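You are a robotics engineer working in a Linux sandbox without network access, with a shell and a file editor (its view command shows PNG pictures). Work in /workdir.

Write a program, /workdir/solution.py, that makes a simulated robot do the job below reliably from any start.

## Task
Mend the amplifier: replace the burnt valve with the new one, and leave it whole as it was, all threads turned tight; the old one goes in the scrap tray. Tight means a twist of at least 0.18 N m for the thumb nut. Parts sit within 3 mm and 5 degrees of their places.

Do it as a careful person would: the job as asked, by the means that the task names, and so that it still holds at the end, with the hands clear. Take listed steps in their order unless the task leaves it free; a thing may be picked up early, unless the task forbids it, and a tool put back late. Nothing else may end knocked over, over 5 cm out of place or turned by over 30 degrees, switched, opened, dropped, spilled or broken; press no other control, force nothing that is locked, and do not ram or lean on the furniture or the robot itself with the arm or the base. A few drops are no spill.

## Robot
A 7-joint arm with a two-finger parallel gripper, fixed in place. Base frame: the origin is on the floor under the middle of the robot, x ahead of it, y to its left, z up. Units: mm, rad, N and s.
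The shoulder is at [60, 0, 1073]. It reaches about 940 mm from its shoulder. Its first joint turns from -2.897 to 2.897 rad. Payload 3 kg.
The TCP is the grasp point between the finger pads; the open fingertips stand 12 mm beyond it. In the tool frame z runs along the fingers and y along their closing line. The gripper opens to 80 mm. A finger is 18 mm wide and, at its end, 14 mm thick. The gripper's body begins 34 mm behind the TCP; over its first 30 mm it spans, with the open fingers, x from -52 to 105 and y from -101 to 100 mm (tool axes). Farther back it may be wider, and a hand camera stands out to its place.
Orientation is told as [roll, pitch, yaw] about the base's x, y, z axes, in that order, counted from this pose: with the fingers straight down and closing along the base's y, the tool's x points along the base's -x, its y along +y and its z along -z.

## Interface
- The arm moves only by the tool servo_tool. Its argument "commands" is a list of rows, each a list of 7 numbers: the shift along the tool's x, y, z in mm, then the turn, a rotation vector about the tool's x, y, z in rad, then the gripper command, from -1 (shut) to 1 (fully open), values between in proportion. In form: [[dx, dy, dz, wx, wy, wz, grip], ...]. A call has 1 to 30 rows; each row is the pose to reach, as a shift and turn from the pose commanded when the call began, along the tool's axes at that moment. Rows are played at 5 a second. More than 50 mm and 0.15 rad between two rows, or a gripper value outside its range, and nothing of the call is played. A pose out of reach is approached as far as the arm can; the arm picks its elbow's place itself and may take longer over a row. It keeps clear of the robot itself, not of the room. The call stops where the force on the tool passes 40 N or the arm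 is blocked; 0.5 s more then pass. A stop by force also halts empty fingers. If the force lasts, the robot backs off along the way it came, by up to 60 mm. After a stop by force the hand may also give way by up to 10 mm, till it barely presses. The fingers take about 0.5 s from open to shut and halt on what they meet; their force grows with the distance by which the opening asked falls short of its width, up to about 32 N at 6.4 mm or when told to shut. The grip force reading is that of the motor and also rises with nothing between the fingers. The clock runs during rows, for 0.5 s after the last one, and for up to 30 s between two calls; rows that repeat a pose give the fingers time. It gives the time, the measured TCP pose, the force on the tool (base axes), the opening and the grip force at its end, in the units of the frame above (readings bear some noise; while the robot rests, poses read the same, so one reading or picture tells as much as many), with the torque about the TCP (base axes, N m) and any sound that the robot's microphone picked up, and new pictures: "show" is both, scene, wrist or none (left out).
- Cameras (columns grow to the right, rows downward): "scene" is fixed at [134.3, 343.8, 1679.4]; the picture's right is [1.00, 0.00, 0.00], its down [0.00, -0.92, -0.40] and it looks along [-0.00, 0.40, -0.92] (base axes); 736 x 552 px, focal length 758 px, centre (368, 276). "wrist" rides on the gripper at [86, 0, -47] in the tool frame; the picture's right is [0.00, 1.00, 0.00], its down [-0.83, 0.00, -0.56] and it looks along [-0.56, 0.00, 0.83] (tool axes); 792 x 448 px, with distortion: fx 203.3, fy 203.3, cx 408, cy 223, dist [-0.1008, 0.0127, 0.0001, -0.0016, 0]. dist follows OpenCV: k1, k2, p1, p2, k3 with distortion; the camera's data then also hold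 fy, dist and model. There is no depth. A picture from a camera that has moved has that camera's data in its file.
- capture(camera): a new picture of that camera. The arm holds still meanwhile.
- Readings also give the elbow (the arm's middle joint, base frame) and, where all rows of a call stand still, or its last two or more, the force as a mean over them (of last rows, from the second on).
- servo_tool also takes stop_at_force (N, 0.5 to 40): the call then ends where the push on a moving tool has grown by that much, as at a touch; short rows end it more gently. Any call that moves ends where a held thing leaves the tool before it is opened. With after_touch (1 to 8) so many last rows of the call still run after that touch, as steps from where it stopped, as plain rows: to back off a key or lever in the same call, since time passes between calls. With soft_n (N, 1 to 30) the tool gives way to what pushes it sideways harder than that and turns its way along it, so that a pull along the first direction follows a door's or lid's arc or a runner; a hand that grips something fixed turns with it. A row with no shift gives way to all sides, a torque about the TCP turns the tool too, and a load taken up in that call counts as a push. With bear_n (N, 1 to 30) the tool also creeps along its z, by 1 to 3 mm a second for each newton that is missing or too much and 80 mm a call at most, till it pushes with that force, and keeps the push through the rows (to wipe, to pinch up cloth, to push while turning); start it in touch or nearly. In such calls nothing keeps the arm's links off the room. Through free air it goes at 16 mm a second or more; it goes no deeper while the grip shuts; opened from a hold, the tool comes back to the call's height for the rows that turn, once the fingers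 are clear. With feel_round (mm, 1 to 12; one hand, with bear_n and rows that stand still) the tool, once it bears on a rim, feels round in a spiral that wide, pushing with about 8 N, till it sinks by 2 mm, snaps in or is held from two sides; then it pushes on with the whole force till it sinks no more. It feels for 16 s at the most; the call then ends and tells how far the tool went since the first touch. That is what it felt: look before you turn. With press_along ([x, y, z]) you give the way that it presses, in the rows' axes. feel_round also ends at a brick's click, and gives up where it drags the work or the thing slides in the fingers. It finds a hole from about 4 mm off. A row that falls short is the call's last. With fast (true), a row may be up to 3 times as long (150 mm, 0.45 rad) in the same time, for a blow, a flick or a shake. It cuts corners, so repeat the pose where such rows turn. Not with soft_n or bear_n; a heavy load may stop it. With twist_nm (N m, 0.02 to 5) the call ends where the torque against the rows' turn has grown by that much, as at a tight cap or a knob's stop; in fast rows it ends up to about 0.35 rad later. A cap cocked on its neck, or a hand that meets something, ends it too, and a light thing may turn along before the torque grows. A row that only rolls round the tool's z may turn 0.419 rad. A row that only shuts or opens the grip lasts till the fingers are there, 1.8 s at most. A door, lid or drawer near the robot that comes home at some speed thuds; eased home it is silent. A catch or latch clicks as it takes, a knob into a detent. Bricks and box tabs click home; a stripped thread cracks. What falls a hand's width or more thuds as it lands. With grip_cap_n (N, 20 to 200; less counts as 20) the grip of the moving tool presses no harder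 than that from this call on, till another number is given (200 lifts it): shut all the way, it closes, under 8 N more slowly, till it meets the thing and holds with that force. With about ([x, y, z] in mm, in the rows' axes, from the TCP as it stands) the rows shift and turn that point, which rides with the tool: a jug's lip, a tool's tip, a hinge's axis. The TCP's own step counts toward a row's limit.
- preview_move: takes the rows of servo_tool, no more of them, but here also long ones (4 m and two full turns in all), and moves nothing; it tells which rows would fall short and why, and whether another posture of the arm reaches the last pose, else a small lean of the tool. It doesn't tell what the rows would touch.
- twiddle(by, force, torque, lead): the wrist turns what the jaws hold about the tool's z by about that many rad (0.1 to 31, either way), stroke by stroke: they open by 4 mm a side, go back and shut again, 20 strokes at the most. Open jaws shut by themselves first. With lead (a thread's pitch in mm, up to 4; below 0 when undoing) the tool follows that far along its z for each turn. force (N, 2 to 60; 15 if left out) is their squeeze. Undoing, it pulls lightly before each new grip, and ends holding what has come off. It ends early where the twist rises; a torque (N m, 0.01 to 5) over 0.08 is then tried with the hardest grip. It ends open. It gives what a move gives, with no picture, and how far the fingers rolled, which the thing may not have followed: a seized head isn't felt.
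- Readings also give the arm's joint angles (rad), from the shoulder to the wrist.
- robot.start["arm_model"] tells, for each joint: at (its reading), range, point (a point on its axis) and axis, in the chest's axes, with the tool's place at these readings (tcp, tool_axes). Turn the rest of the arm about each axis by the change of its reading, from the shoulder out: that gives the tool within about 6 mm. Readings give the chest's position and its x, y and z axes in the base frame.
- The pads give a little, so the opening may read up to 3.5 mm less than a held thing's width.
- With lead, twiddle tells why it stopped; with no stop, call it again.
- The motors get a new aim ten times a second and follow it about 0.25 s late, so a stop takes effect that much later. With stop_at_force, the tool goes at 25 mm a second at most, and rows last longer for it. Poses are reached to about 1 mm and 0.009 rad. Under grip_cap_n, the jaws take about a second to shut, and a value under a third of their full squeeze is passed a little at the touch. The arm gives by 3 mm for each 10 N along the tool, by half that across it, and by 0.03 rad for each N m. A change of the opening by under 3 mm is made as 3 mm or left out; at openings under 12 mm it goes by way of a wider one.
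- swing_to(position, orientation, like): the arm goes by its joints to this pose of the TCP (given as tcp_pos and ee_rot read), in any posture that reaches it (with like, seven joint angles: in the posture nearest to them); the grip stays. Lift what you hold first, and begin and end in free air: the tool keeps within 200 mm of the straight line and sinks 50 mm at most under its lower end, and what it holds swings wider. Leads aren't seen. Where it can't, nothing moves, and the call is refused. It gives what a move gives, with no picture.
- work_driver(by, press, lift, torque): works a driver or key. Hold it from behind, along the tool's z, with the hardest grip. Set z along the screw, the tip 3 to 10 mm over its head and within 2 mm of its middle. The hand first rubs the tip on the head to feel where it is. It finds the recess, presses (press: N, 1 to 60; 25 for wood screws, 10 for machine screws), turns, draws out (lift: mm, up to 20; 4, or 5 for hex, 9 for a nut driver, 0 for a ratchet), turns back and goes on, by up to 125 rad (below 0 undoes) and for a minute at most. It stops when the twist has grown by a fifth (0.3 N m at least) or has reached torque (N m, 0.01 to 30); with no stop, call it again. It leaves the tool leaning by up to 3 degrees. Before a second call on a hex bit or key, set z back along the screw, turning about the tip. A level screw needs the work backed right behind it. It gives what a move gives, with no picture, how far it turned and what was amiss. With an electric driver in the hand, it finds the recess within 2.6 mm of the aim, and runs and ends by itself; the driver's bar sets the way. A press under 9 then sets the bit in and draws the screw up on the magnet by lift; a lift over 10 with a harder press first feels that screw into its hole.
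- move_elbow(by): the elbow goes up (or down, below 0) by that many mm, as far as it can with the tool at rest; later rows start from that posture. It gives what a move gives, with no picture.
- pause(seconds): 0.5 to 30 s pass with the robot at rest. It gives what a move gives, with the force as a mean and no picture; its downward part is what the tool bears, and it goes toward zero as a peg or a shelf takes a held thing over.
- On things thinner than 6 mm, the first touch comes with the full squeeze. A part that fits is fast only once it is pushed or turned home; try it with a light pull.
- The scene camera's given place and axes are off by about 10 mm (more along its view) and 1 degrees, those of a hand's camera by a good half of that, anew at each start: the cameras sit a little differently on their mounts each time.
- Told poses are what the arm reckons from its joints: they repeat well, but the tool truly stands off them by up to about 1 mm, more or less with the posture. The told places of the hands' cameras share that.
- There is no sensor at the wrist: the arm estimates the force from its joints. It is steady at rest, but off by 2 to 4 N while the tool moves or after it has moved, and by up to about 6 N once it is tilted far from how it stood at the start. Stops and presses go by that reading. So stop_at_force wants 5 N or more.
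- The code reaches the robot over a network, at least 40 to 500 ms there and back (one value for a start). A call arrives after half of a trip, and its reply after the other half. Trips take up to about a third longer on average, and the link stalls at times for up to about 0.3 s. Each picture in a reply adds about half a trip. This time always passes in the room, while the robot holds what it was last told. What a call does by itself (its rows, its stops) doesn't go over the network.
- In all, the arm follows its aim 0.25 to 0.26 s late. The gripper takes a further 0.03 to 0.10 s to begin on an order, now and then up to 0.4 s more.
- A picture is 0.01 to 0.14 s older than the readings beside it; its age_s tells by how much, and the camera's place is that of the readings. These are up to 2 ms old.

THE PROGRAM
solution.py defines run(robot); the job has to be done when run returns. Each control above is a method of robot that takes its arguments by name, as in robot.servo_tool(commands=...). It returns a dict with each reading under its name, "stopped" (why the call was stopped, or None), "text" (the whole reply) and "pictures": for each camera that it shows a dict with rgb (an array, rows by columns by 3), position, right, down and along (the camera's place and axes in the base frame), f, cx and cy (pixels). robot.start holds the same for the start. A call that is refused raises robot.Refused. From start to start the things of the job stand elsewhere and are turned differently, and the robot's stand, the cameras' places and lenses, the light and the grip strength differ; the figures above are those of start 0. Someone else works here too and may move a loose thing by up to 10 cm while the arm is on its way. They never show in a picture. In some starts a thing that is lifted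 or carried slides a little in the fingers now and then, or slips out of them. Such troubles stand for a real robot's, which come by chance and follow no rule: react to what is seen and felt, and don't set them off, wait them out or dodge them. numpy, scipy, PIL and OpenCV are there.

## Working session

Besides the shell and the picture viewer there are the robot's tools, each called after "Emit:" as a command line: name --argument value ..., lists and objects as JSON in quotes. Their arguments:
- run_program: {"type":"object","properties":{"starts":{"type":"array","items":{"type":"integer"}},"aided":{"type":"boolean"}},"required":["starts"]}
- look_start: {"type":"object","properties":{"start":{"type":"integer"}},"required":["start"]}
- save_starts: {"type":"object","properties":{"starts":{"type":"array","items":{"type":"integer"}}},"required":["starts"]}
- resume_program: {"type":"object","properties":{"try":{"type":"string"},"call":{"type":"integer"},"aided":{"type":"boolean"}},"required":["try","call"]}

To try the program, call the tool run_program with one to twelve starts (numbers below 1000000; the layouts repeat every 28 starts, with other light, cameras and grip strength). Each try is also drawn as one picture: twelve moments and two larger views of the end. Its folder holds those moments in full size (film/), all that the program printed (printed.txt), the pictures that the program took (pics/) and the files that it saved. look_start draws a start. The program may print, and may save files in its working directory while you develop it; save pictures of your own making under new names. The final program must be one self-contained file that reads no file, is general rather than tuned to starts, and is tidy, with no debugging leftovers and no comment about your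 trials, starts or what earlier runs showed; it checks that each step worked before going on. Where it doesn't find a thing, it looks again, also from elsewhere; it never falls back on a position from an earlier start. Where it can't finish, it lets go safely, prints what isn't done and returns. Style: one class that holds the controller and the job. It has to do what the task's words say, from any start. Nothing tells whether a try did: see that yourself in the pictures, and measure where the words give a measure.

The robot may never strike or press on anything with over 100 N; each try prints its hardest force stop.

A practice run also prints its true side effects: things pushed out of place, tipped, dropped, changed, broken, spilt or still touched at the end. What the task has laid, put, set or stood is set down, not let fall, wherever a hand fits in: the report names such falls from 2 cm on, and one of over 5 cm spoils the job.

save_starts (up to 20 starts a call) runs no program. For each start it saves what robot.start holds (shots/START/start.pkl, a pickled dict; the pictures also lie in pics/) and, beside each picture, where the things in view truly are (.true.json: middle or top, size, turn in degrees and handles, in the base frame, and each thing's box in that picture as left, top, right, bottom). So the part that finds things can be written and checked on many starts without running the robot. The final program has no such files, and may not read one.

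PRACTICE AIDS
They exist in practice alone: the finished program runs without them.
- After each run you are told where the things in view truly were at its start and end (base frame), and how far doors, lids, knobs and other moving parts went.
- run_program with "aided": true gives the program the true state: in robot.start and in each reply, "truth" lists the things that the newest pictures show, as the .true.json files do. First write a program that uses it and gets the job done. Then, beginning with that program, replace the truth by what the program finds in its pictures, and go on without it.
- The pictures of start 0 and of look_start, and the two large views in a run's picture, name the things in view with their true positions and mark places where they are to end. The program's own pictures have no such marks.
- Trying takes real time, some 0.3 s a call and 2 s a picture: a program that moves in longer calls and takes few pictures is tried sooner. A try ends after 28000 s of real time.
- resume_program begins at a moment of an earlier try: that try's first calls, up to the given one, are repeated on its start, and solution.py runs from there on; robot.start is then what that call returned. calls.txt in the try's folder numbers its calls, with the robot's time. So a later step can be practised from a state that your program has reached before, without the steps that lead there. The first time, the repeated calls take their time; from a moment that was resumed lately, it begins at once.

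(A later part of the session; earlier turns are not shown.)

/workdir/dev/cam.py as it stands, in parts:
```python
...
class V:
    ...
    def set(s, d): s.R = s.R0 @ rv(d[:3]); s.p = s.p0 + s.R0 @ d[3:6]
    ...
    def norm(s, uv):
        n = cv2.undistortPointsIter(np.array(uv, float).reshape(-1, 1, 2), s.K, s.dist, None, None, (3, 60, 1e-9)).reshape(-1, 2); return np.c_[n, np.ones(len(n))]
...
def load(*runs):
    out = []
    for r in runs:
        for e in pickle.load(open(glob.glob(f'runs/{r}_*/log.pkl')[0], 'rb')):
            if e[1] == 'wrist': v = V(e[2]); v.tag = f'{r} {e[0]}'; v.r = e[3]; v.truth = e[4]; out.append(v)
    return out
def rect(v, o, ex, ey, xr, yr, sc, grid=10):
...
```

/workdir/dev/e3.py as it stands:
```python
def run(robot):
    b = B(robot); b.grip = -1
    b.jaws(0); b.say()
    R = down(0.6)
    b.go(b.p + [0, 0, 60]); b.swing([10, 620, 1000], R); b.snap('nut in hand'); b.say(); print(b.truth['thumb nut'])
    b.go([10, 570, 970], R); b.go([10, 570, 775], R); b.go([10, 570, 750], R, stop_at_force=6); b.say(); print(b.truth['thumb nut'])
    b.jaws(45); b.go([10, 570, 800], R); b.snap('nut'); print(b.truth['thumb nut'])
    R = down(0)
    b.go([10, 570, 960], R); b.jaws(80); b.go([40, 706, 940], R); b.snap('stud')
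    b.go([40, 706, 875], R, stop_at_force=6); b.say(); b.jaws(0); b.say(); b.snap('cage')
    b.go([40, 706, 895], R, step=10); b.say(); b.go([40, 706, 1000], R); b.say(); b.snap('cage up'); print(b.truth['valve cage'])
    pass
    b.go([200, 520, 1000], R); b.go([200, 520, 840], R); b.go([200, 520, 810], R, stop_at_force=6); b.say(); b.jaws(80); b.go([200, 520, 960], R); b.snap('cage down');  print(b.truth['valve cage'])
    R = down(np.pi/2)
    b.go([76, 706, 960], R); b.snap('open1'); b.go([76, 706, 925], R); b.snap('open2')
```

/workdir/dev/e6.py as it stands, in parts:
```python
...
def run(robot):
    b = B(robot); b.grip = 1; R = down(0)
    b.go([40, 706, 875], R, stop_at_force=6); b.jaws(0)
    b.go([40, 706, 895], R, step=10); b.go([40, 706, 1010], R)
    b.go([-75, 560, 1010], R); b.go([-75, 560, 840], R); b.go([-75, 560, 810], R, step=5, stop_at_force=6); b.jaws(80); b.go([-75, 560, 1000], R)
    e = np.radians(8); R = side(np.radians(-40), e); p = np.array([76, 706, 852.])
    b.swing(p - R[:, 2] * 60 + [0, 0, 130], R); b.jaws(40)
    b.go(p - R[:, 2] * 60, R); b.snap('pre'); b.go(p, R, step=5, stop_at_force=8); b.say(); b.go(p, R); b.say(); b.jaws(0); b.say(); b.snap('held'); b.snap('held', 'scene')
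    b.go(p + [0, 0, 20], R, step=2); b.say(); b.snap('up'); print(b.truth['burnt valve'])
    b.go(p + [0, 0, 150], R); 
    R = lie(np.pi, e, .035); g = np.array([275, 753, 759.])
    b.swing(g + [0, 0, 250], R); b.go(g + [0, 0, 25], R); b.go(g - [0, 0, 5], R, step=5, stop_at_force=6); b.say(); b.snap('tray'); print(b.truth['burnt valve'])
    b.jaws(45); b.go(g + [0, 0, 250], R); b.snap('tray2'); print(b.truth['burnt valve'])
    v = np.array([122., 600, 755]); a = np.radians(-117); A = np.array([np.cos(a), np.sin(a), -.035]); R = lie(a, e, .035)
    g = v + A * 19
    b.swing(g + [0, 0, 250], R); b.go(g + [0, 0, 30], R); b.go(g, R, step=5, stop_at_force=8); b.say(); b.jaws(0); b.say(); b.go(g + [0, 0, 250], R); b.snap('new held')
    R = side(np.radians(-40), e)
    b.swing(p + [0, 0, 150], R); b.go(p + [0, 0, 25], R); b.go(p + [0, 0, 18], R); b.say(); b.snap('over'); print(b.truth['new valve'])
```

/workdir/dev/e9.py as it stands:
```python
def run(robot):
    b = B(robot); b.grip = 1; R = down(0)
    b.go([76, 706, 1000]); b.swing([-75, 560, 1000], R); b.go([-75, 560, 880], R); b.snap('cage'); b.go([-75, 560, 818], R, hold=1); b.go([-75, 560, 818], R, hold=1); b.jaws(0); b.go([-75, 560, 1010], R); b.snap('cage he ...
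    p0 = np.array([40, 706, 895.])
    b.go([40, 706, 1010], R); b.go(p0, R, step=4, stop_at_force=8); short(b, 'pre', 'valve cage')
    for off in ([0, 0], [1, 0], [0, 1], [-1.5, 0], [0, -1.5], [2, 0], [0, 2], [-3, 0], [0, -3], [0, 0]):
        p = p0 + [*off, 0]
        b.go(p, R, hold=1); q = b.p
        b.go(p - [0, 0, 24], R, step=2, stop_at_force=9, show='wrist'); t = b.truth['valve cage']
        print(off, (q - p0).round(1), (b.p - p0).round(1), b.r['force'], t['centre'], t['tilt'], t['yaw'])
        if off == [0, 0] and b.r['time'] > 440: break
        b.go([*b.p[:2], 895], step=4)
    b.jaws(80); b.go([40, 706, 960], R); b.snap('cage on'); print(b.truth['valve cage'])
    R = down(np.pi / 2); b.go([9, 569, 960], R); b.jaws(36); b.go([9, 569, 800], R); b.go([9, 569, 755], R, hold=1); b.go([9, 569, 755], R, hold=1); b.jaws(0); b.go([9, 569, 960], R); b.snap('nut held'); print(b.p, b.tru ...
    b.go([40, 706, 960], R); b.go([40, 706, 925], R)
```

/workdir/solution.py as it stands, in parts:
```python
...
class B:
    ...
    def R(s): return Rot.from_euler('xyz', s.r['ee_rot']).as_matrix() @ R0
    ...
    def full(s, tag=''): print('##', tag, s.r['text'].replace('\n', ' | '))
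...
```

View /workdir/v/b.png

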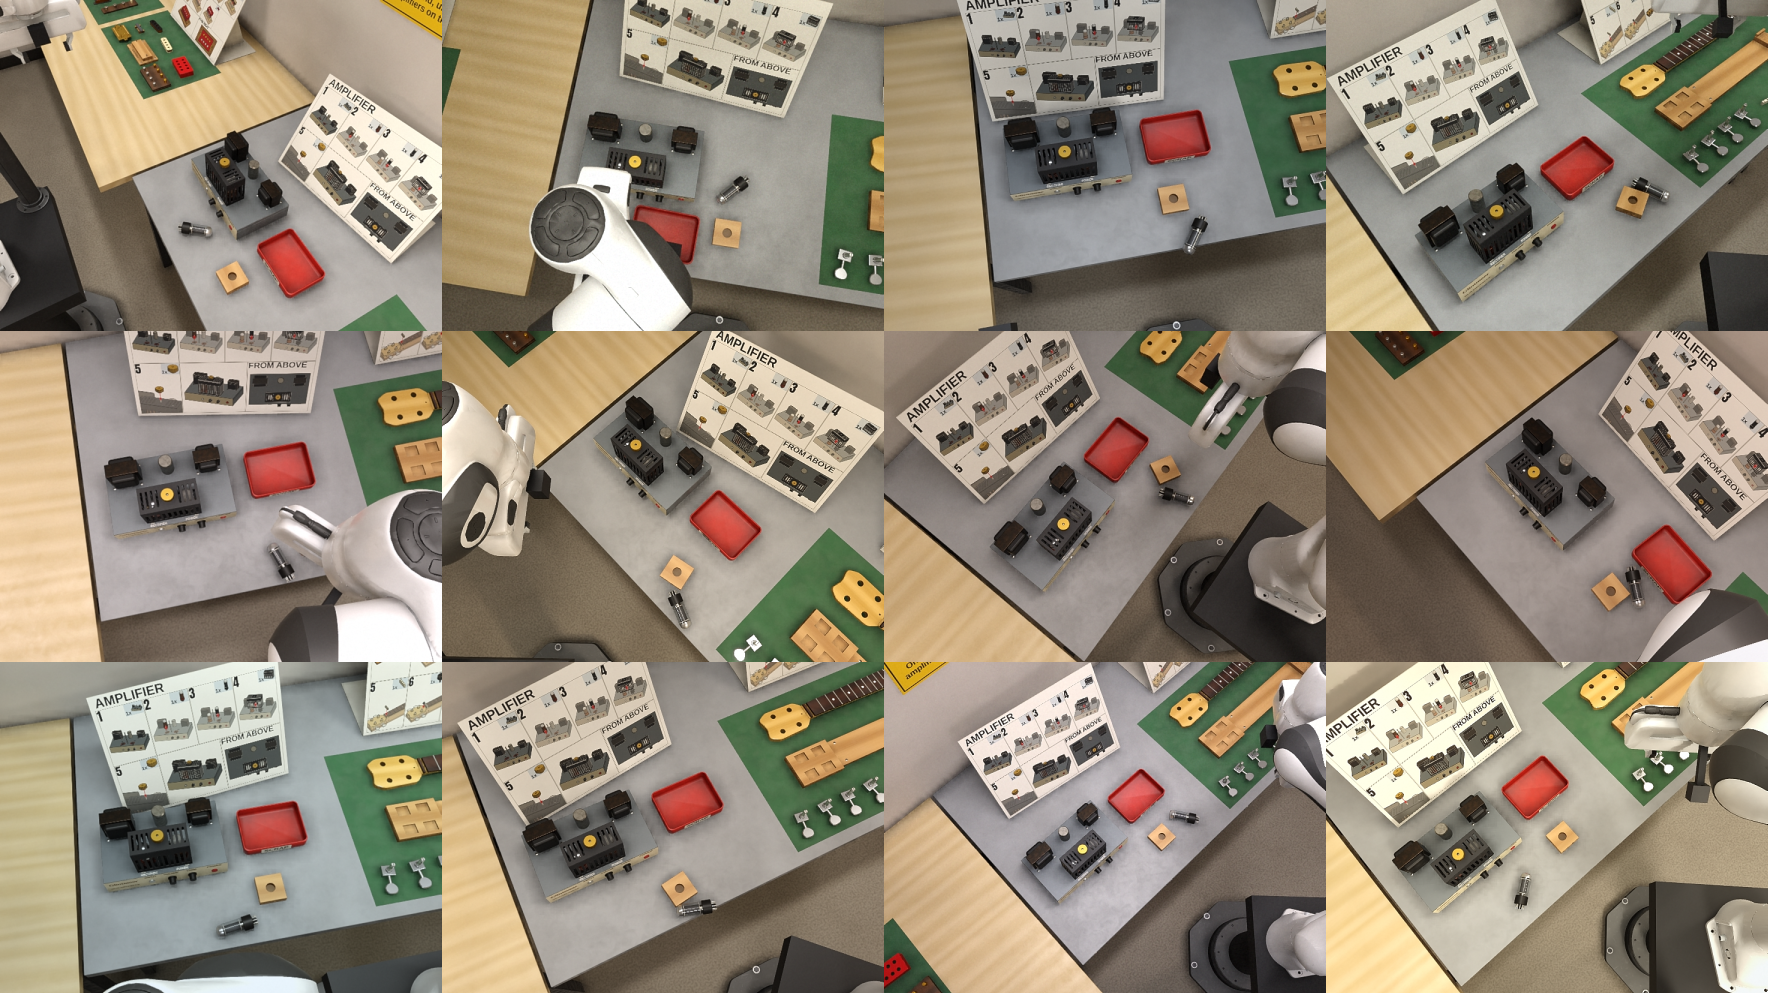

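```bash
cd /workdir
cat > dev/t2.py <<'E'
import sys,time; sys.path.insert(0,'dev')
from cam import *
sift=cv2.SIFT_create(contrastThreshold=.02,enable_precise_upscale=True)
out={}
for k in (1,2,3,5,9,12,13,15,17,19,21,23):
    t0=time.time()
    L=pickle.load(open(f'runs/017_start{k}/log.pkl','rb'))
    vs=[V(e[2]) for e in L if e[1]=='wrist'][:7]
    F=[]
    for v in vs:
        g=cv2.cvtColor(v.rgb,cv2.COLOR_RGB2GRAY); m=np.full(g.shape,255,np.uint8); m[360:]=0
        kp,d=sift.detectAndCompute(g,m); F.append((v.norm([k.pt for k in kp]),d))
    M=[]
    for i in range(len(vs)):
      for j in range(i):
        m=[a for a,b in cv2.BFMatcher().knnMatch(F[i][1],F[j][1],2) if a.distance<.7*b.distance]
        if len(m)>5: M.append((i,j,F[i][0][[a.queryIdx for a in m]],F[j][0][[a.trainIdx for a in m]]))
    def res(d):
        for v in vs: v.set(d)
        o=[]
        for i,j,a,b in M:
            A=a@vs[i].R.T; B=b@vs[j].R.T; A/=np.linalg.norm(A,axis=1)[:,None]; B/=np.linalg.norm(B,axis=1)[:,None]; t=vs[j].p-vs[i].p
            o.append(203*(np.cross(A,B)@t)/np.sqrt((np.cross(A,t)**2).sum(1)+(np.cross(B,t)**2).sum(1)))
        return np.concatenate(o)
    d=np.zeros(6)
    for f in (3,1,.4):
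        s=least_squares(res,d,loss='cauchy',f_scale=f,x_scale=[.01]*3+[3]*3); d=s.x; r=res(d)
    C=np.linalg.inv(s.jac.T@s.jac)*.3**2
    print(k,len(r),(abs(r)<1).sum(),np.median(abs(r)).round(2),np.degrees(d[:3]).round(2),d[3:].round(1),'sd',np.degrees(np.sqrt(np.diag(C))[:3]).round(2),np.sqrt(np.diag(C))[3:].round(1),round(time.time()-t0,1))
    out[k]=d
pickle.dump(out,open('dev/ds.pkl','wb'))
E
python dev/t2.py; cat runs/017_start5/pics/002_wrist.json
```

```text
1 1658 1019 0.32 [ 0.06  0.07 -0.13] [-3.2  0.2 -8.3] sd [0.04 0.03 0.03] [0.2 0.5 0.6] 1.6
2 1839 1122 0.37 [-0.14  0.1   0.16] [-0.5 -5.1  3.3] sd [0.04 0.03 0.02] [0.2 0.5 0.6] 2.0
3 1686 1176 0.22 [0.26 0.36 0.15] [-2.4 -0.7 -3. ] sd [0.04 0.03 0.02] [0.2 0.6 0.7] 1.7
5 1434 857 0.37 [-0.6   0.69 -0.11] [-6.  -2.   0.3] sd [0.04 0.04 0.03] [0.2 0.7 0.8] 1.7
9 1678 982 0.4 [ 0.23 -0.79  0.25] [-1.9  4.7 -1.6] sd [0.04 0.03 0.03] [0.2 0.6 0.8] 1.8
12 1587 973 0.34 [-0.18  0.48 -0.59] [ 2.  -3.5  5.4] sd [0.03 0.03 0.03] [0.2 0.5 0.7] 1.8
13 1531 948 0.31 [0.31 0.66 0.4 ] [ 4.5  0.9 -3.3] sd [0.04 0.03 0.02] [0.2 0.5 0.7] 1.8
15 1590 1010 0.28 [-0.26 -0.03  0.3 ] [-1.4 -2.7  0.8] sd [0.04 0.03 0.02] [0.2 0.5 0.7] 1.7
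17 1746 1190 0.25 [-0.28 -0.7  -0.5 ] [ 1.  -1.6 -7. ] sd [0.04 0.03 0.02] [0.2 0.6 0.7] 1.8
19 1415 980 0.24 [-0.43 -0.11  0.34] [ 1.7 -4.2  2.3] sd [0.04 0.03 0.03] [0.2 0.6 0.8] 1.5
21 1465 842 0.42 [ 0.42 -0.15  0.17] [-4.7  0.1  1.8] sd [0.05 0.04 0.03] [0.2 0.6 0.7] 1.7
23 1401 840 0.33 [-0.19  0.89  0.55] [ 6.  -9.3 -6.6] sd [0.04 0.04 0.03] [0.2 0.7 0.9] 1.7
{"position": [327.0, 512.2, 1079.4], "right": [0.0037, 1.0, -0.0021], "down": [0.8277, -0.0019, 0.5612], "along": [0.5612, -0.0039, -0.8277], "f": 203.3, "cx": 408.0, "cy": 223.0, "fy": 203.3, "dist": [-0.1008, 0.0127, 0.0001, -0.0016, 0], "model": "radial", "age_s": 0.037}
```

```bash
cd /workdir && cat > dev/t3.py <<'E'
import sys,time; sys.path.insert(0,'dev')
from cam import *
ds=pickle.load(open('dev/ds.pkl','rb'))
k=int(sys.argv[1])
L=pickle.load(open(f'runs/017_start{k}/log.pkl','rb'))
c=[t for t in L[0][4] if t['name']=='valve cage'][0]; yaw=np.radians(c['yaw']); o=np.array([*c['centre'][:2],740]); ex=np.array([np.cos(yaw),np.sin(yaw),0]); ey=np.array([-np.sin(yaw),np.cos(yaw),0]); ez=np.array([0,0,1.])
vs={e[0]:V(e[2],ds[k]) for e in L if e[1]=='wrist'}
a=rect(vs['amp5'],o+ez*58,ex,ey,(-150,150),(-70,140),2.6)
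b=rect(vs['amp5'],o+ez*150,ex,ey,(-75,75),(-52,53),5.2)
c=rect(vs['amp3'],o-ey*38,ex,ez,(-150,150),(-20,190),2.6)
d=rect(vs['amp1'],o+ez*58,ex,ey,(-150,150),(-70,140),2.6)
e=rect(vs['amp3'],o+ey*66,ex,ez,(-150,150),(-20,190),2.6)
f=rect(vs['amp4'],o+ez*106,ex,ey,(-150,150),(-70,140),2.6)
cv2.imwrite('v/a.png',np.vstack([np.hstack([a[:545,:780],b[:545,:780]]),np.hstack([c[:545,:780],d[:545,:780]]),np.hstack([e[:545,:780],f[:545,:780]])]))
E
python dev/t3.py 3
```

```text
(no output)
```

View /workdir/v/a.png

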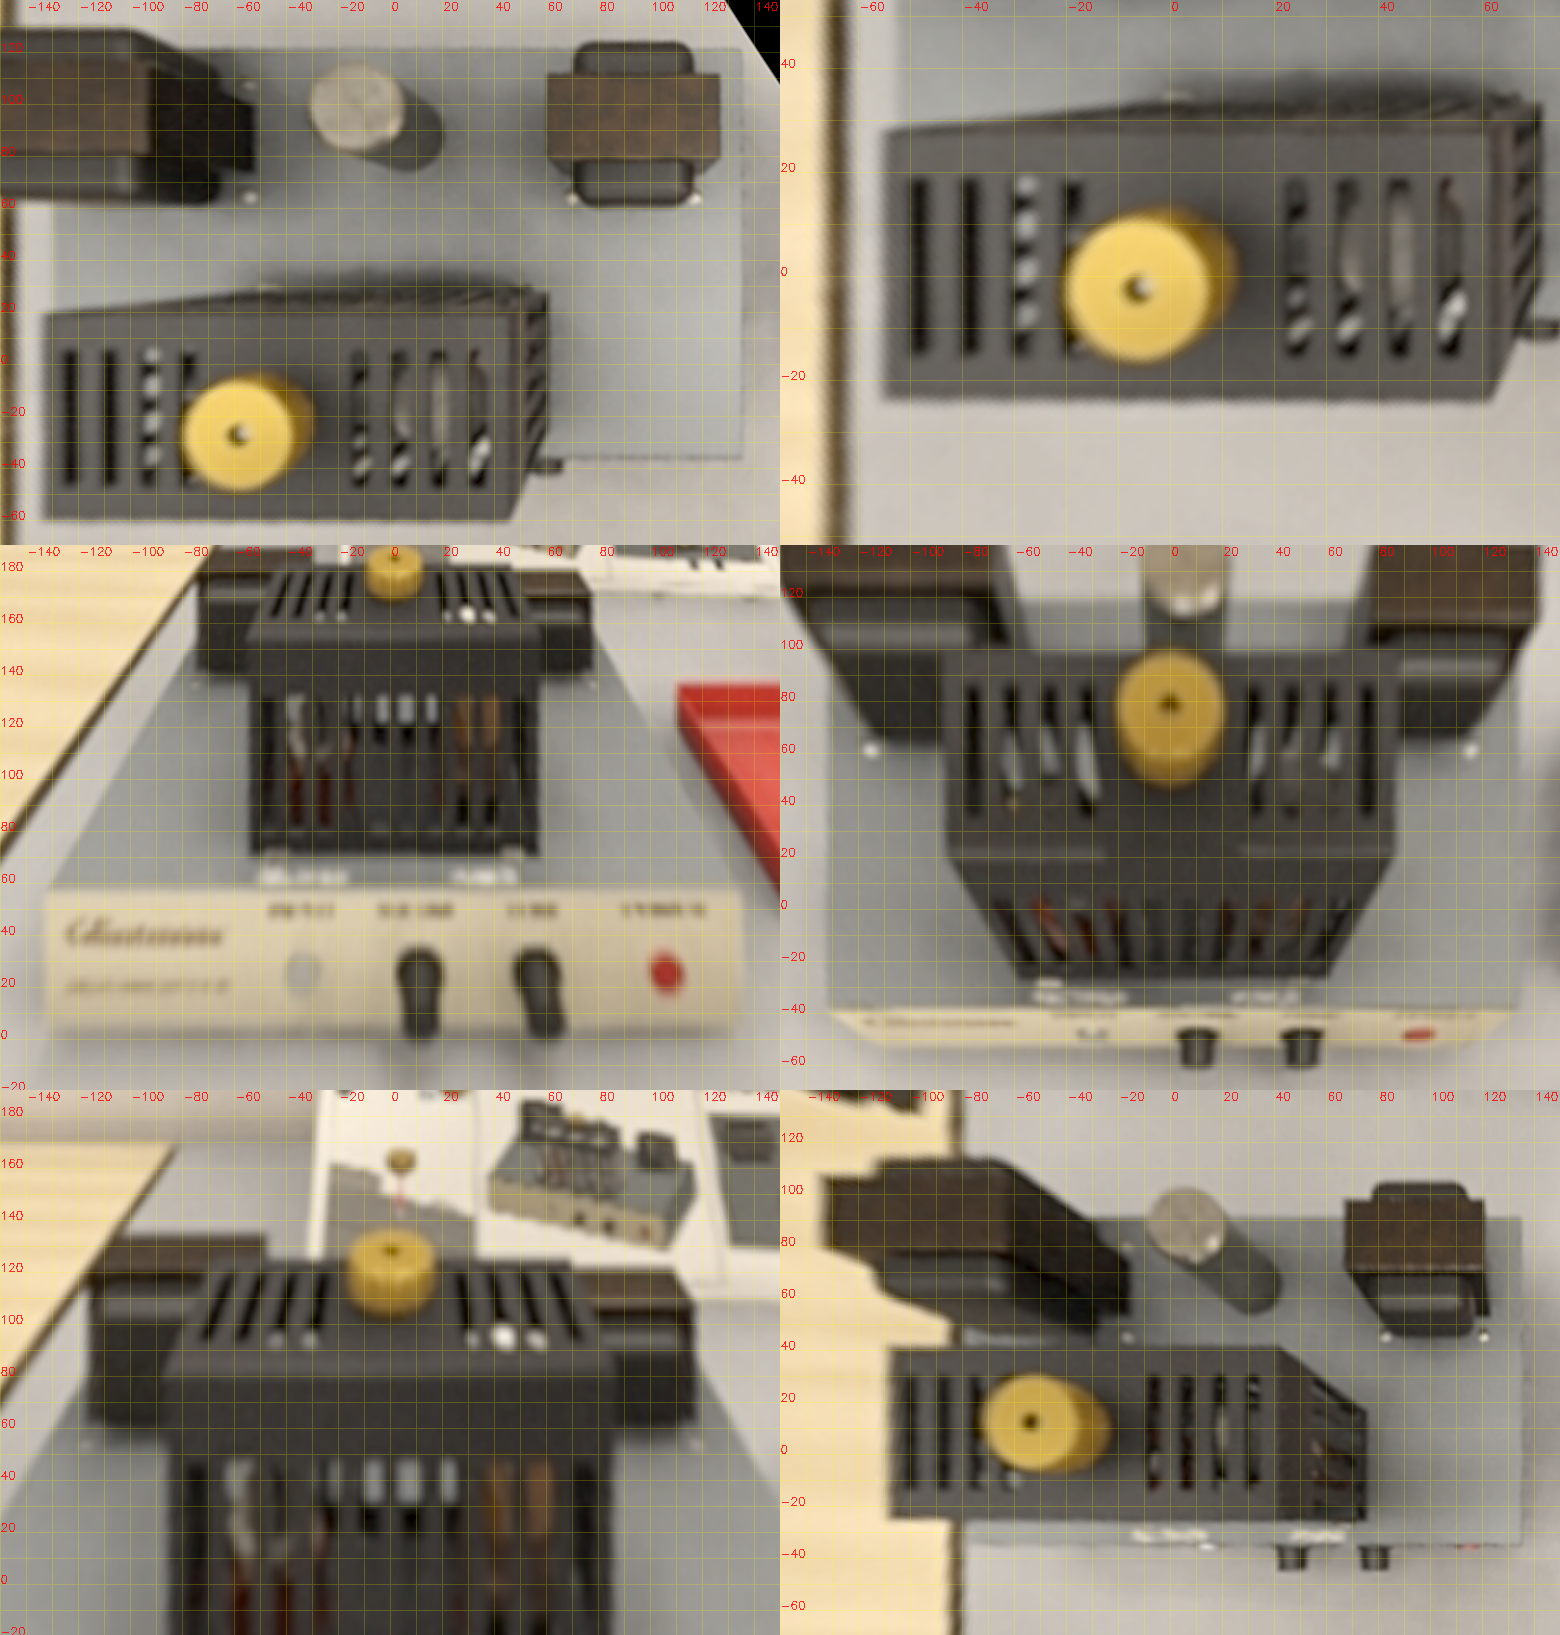

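```bash
cd /workdir && cat > dev/geo.py <<'E'
"""Replaces the amplifier's burnt valve.

Units are mm, rad and N. Poses are 4 x 4 matrices. Once the amplifier is found, all work is done in
its frame: the origin is on the bench under the stud, x to the right, y to the back and z up.
"""
import itertools
import math
from types import SimpleNamespace

import cv2
import numpy as np
from numpy.linalg import inv, norm
from scipy.ndimage import uniform_filter1d
from scipy.optimize import least_squares
from scipy.spatial.transform import Rotation


def shift(x=0., y=0., z=0.):
    pose = np.eye(4)
    pose[:3, 3] = x, y, z
    return pose


def turn(x=0., y=0., z=0.):
    pose = np.eye(4)
    pose[:3, :3] = cv2.Rodrigues(np.array([x, y, z], float))[0]
    return pose


def motion(six):
    return shift(*six[:3]) @ turn(*six[3:])


def rotvec(pose):
    return Rotation.from_matrix(pose[:3, :3]).as_rotvec()


def carry(pose, points):
    return np.asarray(points, float) @ pose[:3, :3].T + pose[:3, 3]


def block(x, y, z, pose=np.eye(4)):
    """A box with the given extents along the axes of a pose."""
    low, high = np.sort(np.array([x, y, z], float)).T
    return SimpleNamespace(pose=pose @ shift(*(low + high) / 2), half=(high - low) / 2)


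def placed(pose, blocks):
    return [SimpleNamespace(pose=pose @ b.pose, half=b.half) for b in blocks]


def corners(box):
    return carry(box.pose, box.half * list(itertools.product((-1, 1), repeat=3)))


def lathe(*profile):
    """The vertices of a round solid, from (radius, height) pairs."""
    angle = np.linspace(0, 2 * math.pi, 48, endpoint=False)
    return np.vstack([np.c_[r * np.cos(angle), r * np.sin(angle), np.full(48, z)] for r, z in profile])


def hidden(points, blocks, margin):
    """Which points, given in a camera's frame, lie behind one of the boxes."""
    covered = np.zeros(len(points), bool)
    for box in blocks:
        back = inv(box.pose)
        eye = back[:3, 3]
        ray = carry(back, points) - eye + 1e-9
        near, far = (-box.half - margin - eye) / ray, (box.half + margin - eye) / ray
        enter, leave = np.minimum(near, far).max(1), np.maximum(near, far).min(1)
        covered |= (enter < leave) & (leave > 0) & (enter < 1 - 4 * (margin + 1) / norm(ray, axis=1))
    return covered


def project(view, points):
    """The pixels of points given in the camera's frame."""
    k1, k2, p1, p2, k3 = view.dist
    x, y = (points[:, :2] / np.maximum(points[:, 2:], 1)).T
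    r = x * x + y * y
    gain = 1 + r * (k1 + r * (k2 + r * k3))
    bent = np.c_[x * gain + 2 * p1 * x * y + p2 * (r + 2 * x * x), y * gain + p1 * (r + 2 * y * y) + 2 * p2 * x * y]
    return bent * view.focal + view.centre


def in_frame(view, pixels):
    return ((pixels > 2) & (pixels < np.array(view.rgb.shape[1::-1]) - 3)).all(-1)


def colours(view, pixels):
    """The colours at an array (rows, columns, 2) of pixel positions."""
    return cv2.remap(view.rgb, pixels.astype(np.float32), None, cv2.INTER_LINEAR, borderMode=cv2.BORDER_REPLICATE)


def outline(view, pose, solid):
    """Points along the silhouette of a convex solid, with their pixels and outward normals."""
    seen = carry(pose, solid)
    flat = seen[:, :2] / np.maximum(seen[:, 2:], 1) * view.focal
    ring = cv2.convexHull(flat.astype(np.float32), returnPoints=False).ravel()
    ring = np.r_[ring, ring[0]]
    run = np.r_[0, np.cumsum(norm(np.diff(project(view, seen[ring]).clip(-500, 1500), axis=0), axis=1))]
    stations = np.linspace(0, run[-1], int(np.clip(run[-1] / 2, 12, 300)), endpoint=False)
    points, ahead = (np.stack([np.interp(stations + step, run, axis) for axis in solid[ring].T], 1) for step in (0, .3))
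    pixels = project(view, carry(pose, points))
    tangent = project(view, carry(pose, ahead)) - pixels
    return points, pixels, tangent[:, ::-1] * [1, -1] / (norm(tangent, axis=1, keepdims=True) + 1e-9)


def find_edges(view, pixels, normals, tint, reach):
    """How far along each normal the nearest strong edge lies, and its contrast.

    The tint weighs red, green and blue so that the inside scores higher than the outside;
    without one, any change of colour counts.
    """
    steps = np.arange(-reach - 1.5, reach + 1.6, .5)
    profile = colours(view, pixels[:, None] + normals[:, None] * steps[:, None])
    profile = uniform_filter1d(profile, 3, axis=0, mode='wrap')
    drop = profile[:, :-4] + profile[:, 1:-3] - profile[:, 3:-1] - profile[:, 4:]
    response = norm(drop, axis=2) / 3.5 if tint is None else drop @ np.array(tint) / 2
    steps = steps[2:-2]
    peak = (response[:, 1:-1] >= response[:, :-2]) & (response[:, 1:-1] >= response[:, 2:])
    score = peak * np.sqrt(response[:, 1:-1].clip(0)) * np.exp(-.5 * (steps[1:-1] / reach) ** 2)
    rows, best = np.arange(len(pixels)), score.argmax(1) + 1
    before, top, after = (response[rows, best + k] for k in (-1, 0, 1))
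    offset = steps[best] + .25 * np.clip((after - before) / (2 * top - before - after + 1e-6), -1, 1)
    return offset, top * (score.max(1) > 0)


def fit_outlines(views, pose_in, faces, spread, reaches, blockers=()):
    """Adjusts parameters till a model's outlines lie on the edges in the views.

    pose_in(x, view) is the model's pose in the view's camera frame, faces are (solid, tint) pairs,
    spread is how far each parameter is expected from 0 and reaches are the search ranges in pixels.
    Returns the parameters and the share of the visible outline that lies on an edge.
    """
    spread = np.array(spread, float)
    x = np.zeros(len(spread))
    for reach in reaches:
        marks = []
        for view in views:
            pose = pose_in(x, view)
            for solid, tint in faces:
                points, pixels, normals = outline(view, pose, solid)
                offset, contrast = find_edges(view, pixels, normals, tint, reach)
                seen = carry(pose, points)
                free = in_frame(view, pixels) & (seen[:, 2] > 5) & ~hidden(seen, view.hand, 3)
                free &= ~hidden(seen, placed(pose, blockers), 1)
                goal = (pixels * normals).sum(1) + offset
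                marks.append((view, points[free], normals[free], goal[free], ((contrast[free] - 3) / 12).clip(0, 1)))
        weight = np.concatenate([mark[4] for mark in marks])
        if weight.sum() < 8:
            return x, 0.

        def misses(trial):
            poses = {id(view): pose_in(trial, view) for view in views}
            return np.concatenate([(project(view, carry(poses[id(view)], points)) * normals).sum(1) - goal
                                   for view, points, normals, goal, _ in marks])

        for _ in range(4):
            miss = misses(x)
            slope = np.stack([(misses(x + step) - miss) * 100 for step in np.diag(spread) / 100], 1)
            trust = weight / (1 + (miss / (reach / 4)) ** 2)
            x = x - spread * np.linalg.solve((slope.T * trust) @ slope + np.eye(len(x)),
                                             slope.T @ (trust * miss) + x / spread)
    return x, float(np.mean((abs(miss) < 1) & (weight > .2)))


DARK, YELLOW, RED, WOOD = (-1 / 3, -1 / 3, -1 / 3), (.5, .5, -1), (1, -.5, -.5), (1, 0, -1)
FINGERS_DOWN = turn(y=math.pi)


def hand_blocks(opening):
    """The fingers and the gripper's body in the tool frame."""
    gap = opening / 2
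    fingers = [block((-9, 9), (side * (gap + inner), side * (gap + outer)), z) for side in (-1, 1)
               for inner, outer, z in ((0, 14, (-10, 12)), (2, 23, (-22, -10)), (6, 31, (-34, -22)))]
    return fingers + [block((-52, 32), (-101, 101), (-110, -34))]
E
cat > dev/h.py <<'E'
import sys,time,pickle,glob; sys.path.insert(0,'dev')
from geo import *
def mkview(pic,r):
    told=np.eye(4); told[:3,:3]=Rotation.from_matrix(np.array([pic['right'],pic['down'],pic['along']]).T).as_matrix(); told[:3,3]=pic['position']
    v=SimpleNamespace(rgb=pic['rgb'].astype(np.float32),told=told,focal=np.array([pic['f'],pic.get('fy',pic['f'])]),centre=np.array([pic['cx'],pic['cy']]),dist=np.array(pic.get('dist',np.zeros(5)),float),hand=[])
    if r:
        v.tool=shift(*r['tcp_pos']); v.tool[:3,:3]=Rotation.from_euler('xyz',r['ee_rot']).as_matrix(); v.tool=v.tool@FINGERS_DOWN
        v.hand=placed(inv(told)@v.tool,hand_blocks(r['grip_width']))
    return v
def draw(view,pose,faces,sc=3,blockers=(),pad=25,gam=.7):
    ps=[]
    for s,t in faces:
        P,px,n=outline(view,pose,s); seen=carry(pose,P); f=in_frame(view,px)&~hidden(seen,view.hand,3)&~hidden(seen,placed(pose,blockers),1); ps.append(px[f])
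    a=np.vstack(ps+[project(view,pose[None,:3,3])]); x0,y0=np.maximum(a.min(0)-pad,0).astype(int); x1,y1=(a.max(0)+pad).astype(int)
    im=(255*(view.rgb[y0:y1,x0:x1,::-1]/255)**gam).astype(np.uint8)
    im=cv2.resize(im,None,fx=sc,fy=sc,interpolation=cv2.INTER_CUBIC)
    for p in a: cv2.circle(im,tuple(np.round((p-[x0,y0]+.5)*sc-.5).astype(int).tolist()),1,(0,255,0),-1)
    return im
def sheet(ims,cols,f='v/a.png'):
    h=max(i.shape[0] for i in ims); w=max(i.shape[1] for i in ims); m=np.zeros((-(-len(ims)//cols)*h,cols*w,3),np.uint8)
    for k,im in enumerate(ims): m[k//cols*h:k//cols*h+im.shape[0],k%cols*w:k%cols*w+im.shape[1]]=im
    cv2.imwrite(f,m)
def truepose(L):
    c=[t for t in L[0][4] if t['name']=='valve cage'][0]; return shift(*c['centre'][:2],740)@turn(z=np.radians(c['yaw']))
K=(1,2,3,5,9,12,13,15,17,19,21,23)
E
cat > dev/t4.py <<'E'
from h import *
ds=pickle.load(open('dev/ds.pkl','rb'))
cage=block((-60,60),(-27,27),(58,150)); 
AMP=[cage,block((-135,135),(-38,122),(8,58)),block((64,118),(64,112),(58,106)),block((-124,-54),(62,114),(58,120)),block((-14,14),(74,102),(58,110)),block((-13,13),(-13,13),(150,166)),block((2,60),(-56,-38),(20,44))]
nut=(lathe((12.5,150),(12.5,166)),YELLOW)
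faces=[nut,(corners(cage),DARK),(corners(block((-135,135),(-38,122),(58,58))),None),(corners(block((-135,135),(-38,-38),(8,58))),(.5,.5,-.7))]
rng=np.random.default_rng(0)
for k in K:
    L=pickle.load(open(f'runs/017_start{k}/log.pkl','rb')); vs=[mkview(e[2],e[3]) for e in L if e[1]=='wrist'][:7]; A=truepose(L)
    A0=A@motion(rng.normal(size=6)*[3,3,4,0,0,.03]); t0=time.time()
    M=np.eye(4)
    for fs,re in (([nut],(20,10)),(faces[:2],(10,6)),(faces,(5,3,2,2))):
        x,q=fit_outlines(vs,lambda x,v: inv(v.told@M@motion(x[:6]))@A0@shift(*x[6:9])@turn(z=x[9]),fs,[5]*3+[.01]*3+[10,10,10,.05],re,AMP)
        M=M@motion(x[:6]); A0=A0@shift(*x[6:9])@turn(z=x[9])
    E=inv(A)@A0
    print(k,'q',round(q,2),'amp err',E[:3,3].round(1),np.degrees(rotvec(E)[2]).round(2),'mount',np.degrees(rotvec(M)).round(2),M[:3,3].round(1),'sift',np.degrees(ds[k][:3]).round(2),ds[k][3:].round(1),round(time.time()-t0,1))
    if k==3: sheet([draw(v,inv(v.told@M)@A0,faces,2.5,AMP,10) for v in vs[:6]],3)
E
python dev/t4.py
```

```text
1 q 0.87 amp err [-0.  -1.5 -0.3] 0.07 mount [-0.14  0.04 -0.1 ] [-3.  -0.2 -9.6] sift [ 0.06  0.07 -0.13] [-3.2  0.2 -8.3] 0.7
2 q 0.84 amp err [-1.5 -0.2 -0.6] 0.01 mount [-0.28  0.09  0.15] [-0.3 -3.8  0.5] sift [-0.14  0.1   0.16] [-0.5 -5.1  3.3] 0.8
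3 q 0.85 amp err [0.7 0.8 0.7] 0.02 mount [-0.03  0.25  0.12] [-1.7  0.5 -7.1] sift [0.26 0.36 0.15] [-2.4 -0.7 -3. ] 0.6
5 q 0.87 amp err [-0.4  0.5  0.1] -0.12 mount [-0.76  0.73 -0.21] [-6.1  0.6 -4.1] sift [-0.6   0.69 -0.11] [-6.  -2.   0.3] 0.6
9 q 0.81 amp err [-0.9 -0.1 -1.7] 0.06 mount [ 0.11 -0.9   0.29] [-1.5  4.5 -2.3] sift [ 0.23 -0.79  0.25] [-1.9  4.7 -1.6] 0.6
12 q 0.88 amp err [ 0.4  1.  -0.6] -0.01 mount [-0.4   0.27 -0.53] [ 2.8 -3.2  3.4] sift [-0.18  0.48 -0.59] [ 2.  -3.5  5.4] 0.6
13 q 0.85 amp err [-0.6  1.1  0.7] 0.08 mount [0.12 0.56 0.37] [ 5.2  1.8 -5.9] sift [0.31 0.66 0.4 ] [ 4.5  0.9 -3.3] 0.8
15 q 0.86 amp err [ 0.9 -1.1 -1.2] -0.04 mount [-0.35 -0.12  0.32] [-0.7 -3.2  0.1] sift [-0.26 -0.03  0.3 ] [-1.4 -2.7  0.8] 0.8
17 q 0.84 amp err [-1.6 -0.3 -1. ] -0.03 mount [-0.47 -0.89 -0.47] [ 2.2 -1.6 -9.9] sift [-0.28 -0.7  -0.5 ] [ 1.  -1.6 -7. ] 0.8
19 q 0.81 amp err [-0.2 -2.8 -1.1] -0.15 mount [-0.78 -0.32  0.35] [ 2.9 -4.9 -1.9] sift [-0.43 -0.11  0.34] [ 1.7 -4.2  2.3] 0.8
21 q 0.85 amp err [-0.9  1.  -0.3] 0.03 mount [ 0.27 -0.2   0.22] [-4.7  0.6 -0.4] sift [ 0.42 -0.15  0.17] [-4.7  0.1  1.8] 0.8
23 q 0.88 amp err [-1.4 -1.  -1.1] -0.03 mount [-0.28  0.93  0.47] [  6.1  -7.  -10.6] sift [-0.19  0.89  0.55] [ 6.  -9.3 -6.6] 0.7
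```

View /workdir/v/a.png

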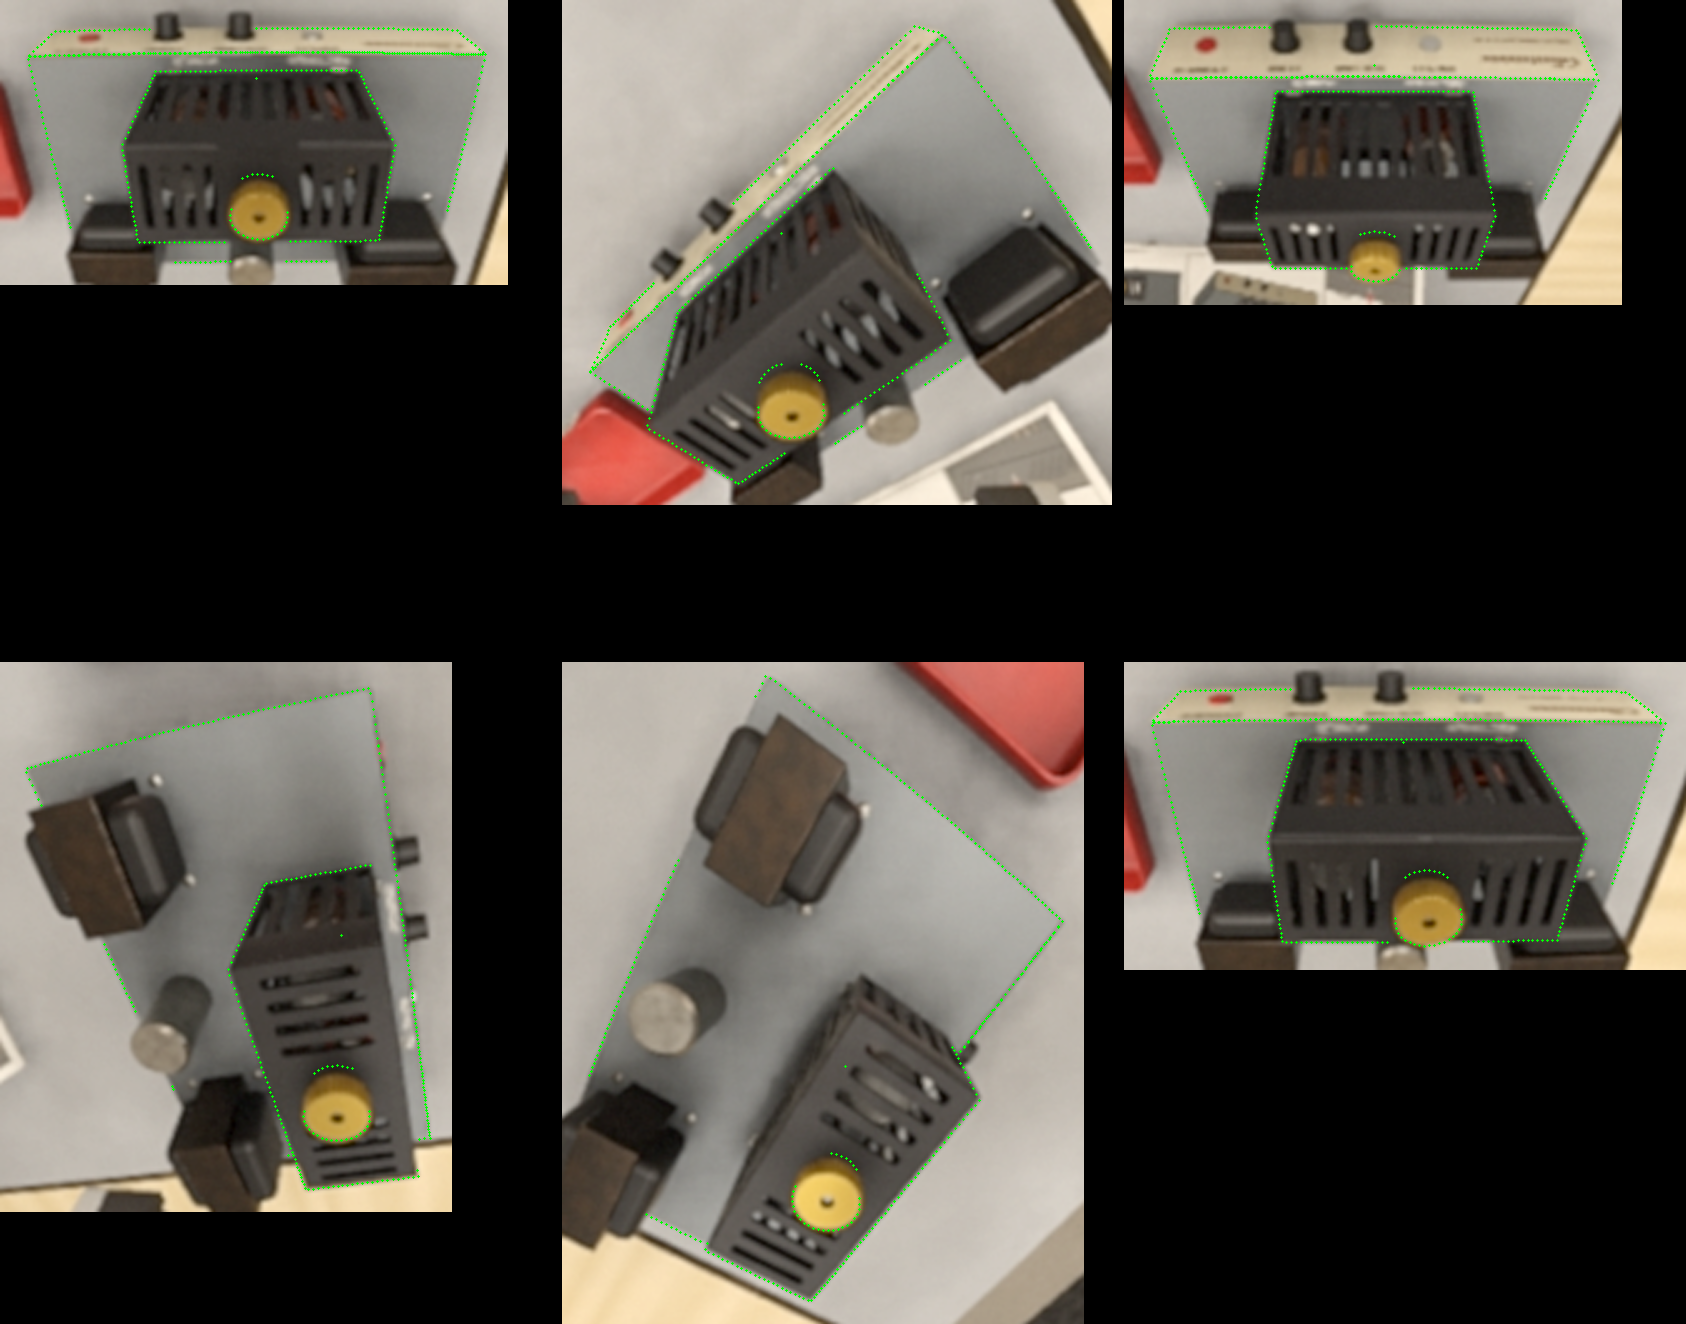

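```bash
cd /workdir && cat > dev/t5.py <<'E'
from h import *
def get(r,tag,n=0): return [e for e in pickle.load(open(glob.glob(f'runs/{r}_*/log.pkl')[0],'rb')) if e[0]==tag and e[1]=='wrist'][n]
if __name__=='__main__':
    ims=[]
    for r,t in (('007','nut in hand'),('007','nut'),('014','nut held'),('007','cage'),('007','cage up'),('007','cage down'),('010','pre'),('010','held'),('010','up'),('010','new held'),('010','over'),('012','seated')):
        im=get(r,t)[2]['rgb'][90:390,258:558,::-1]; im=(255*(im/255)**.7).astype(np.uint8); im=cv2.resize(im,None,fx=1.5,fy=1.5,interpolation=cv2.INTER_CUBIC); cv2.putText(im,t,(5,20),0,.7,(0,0,255),2); ims.append(im)
    sheet(ims,4)
E
python dev/t5.py
```

```text
(no output)
```

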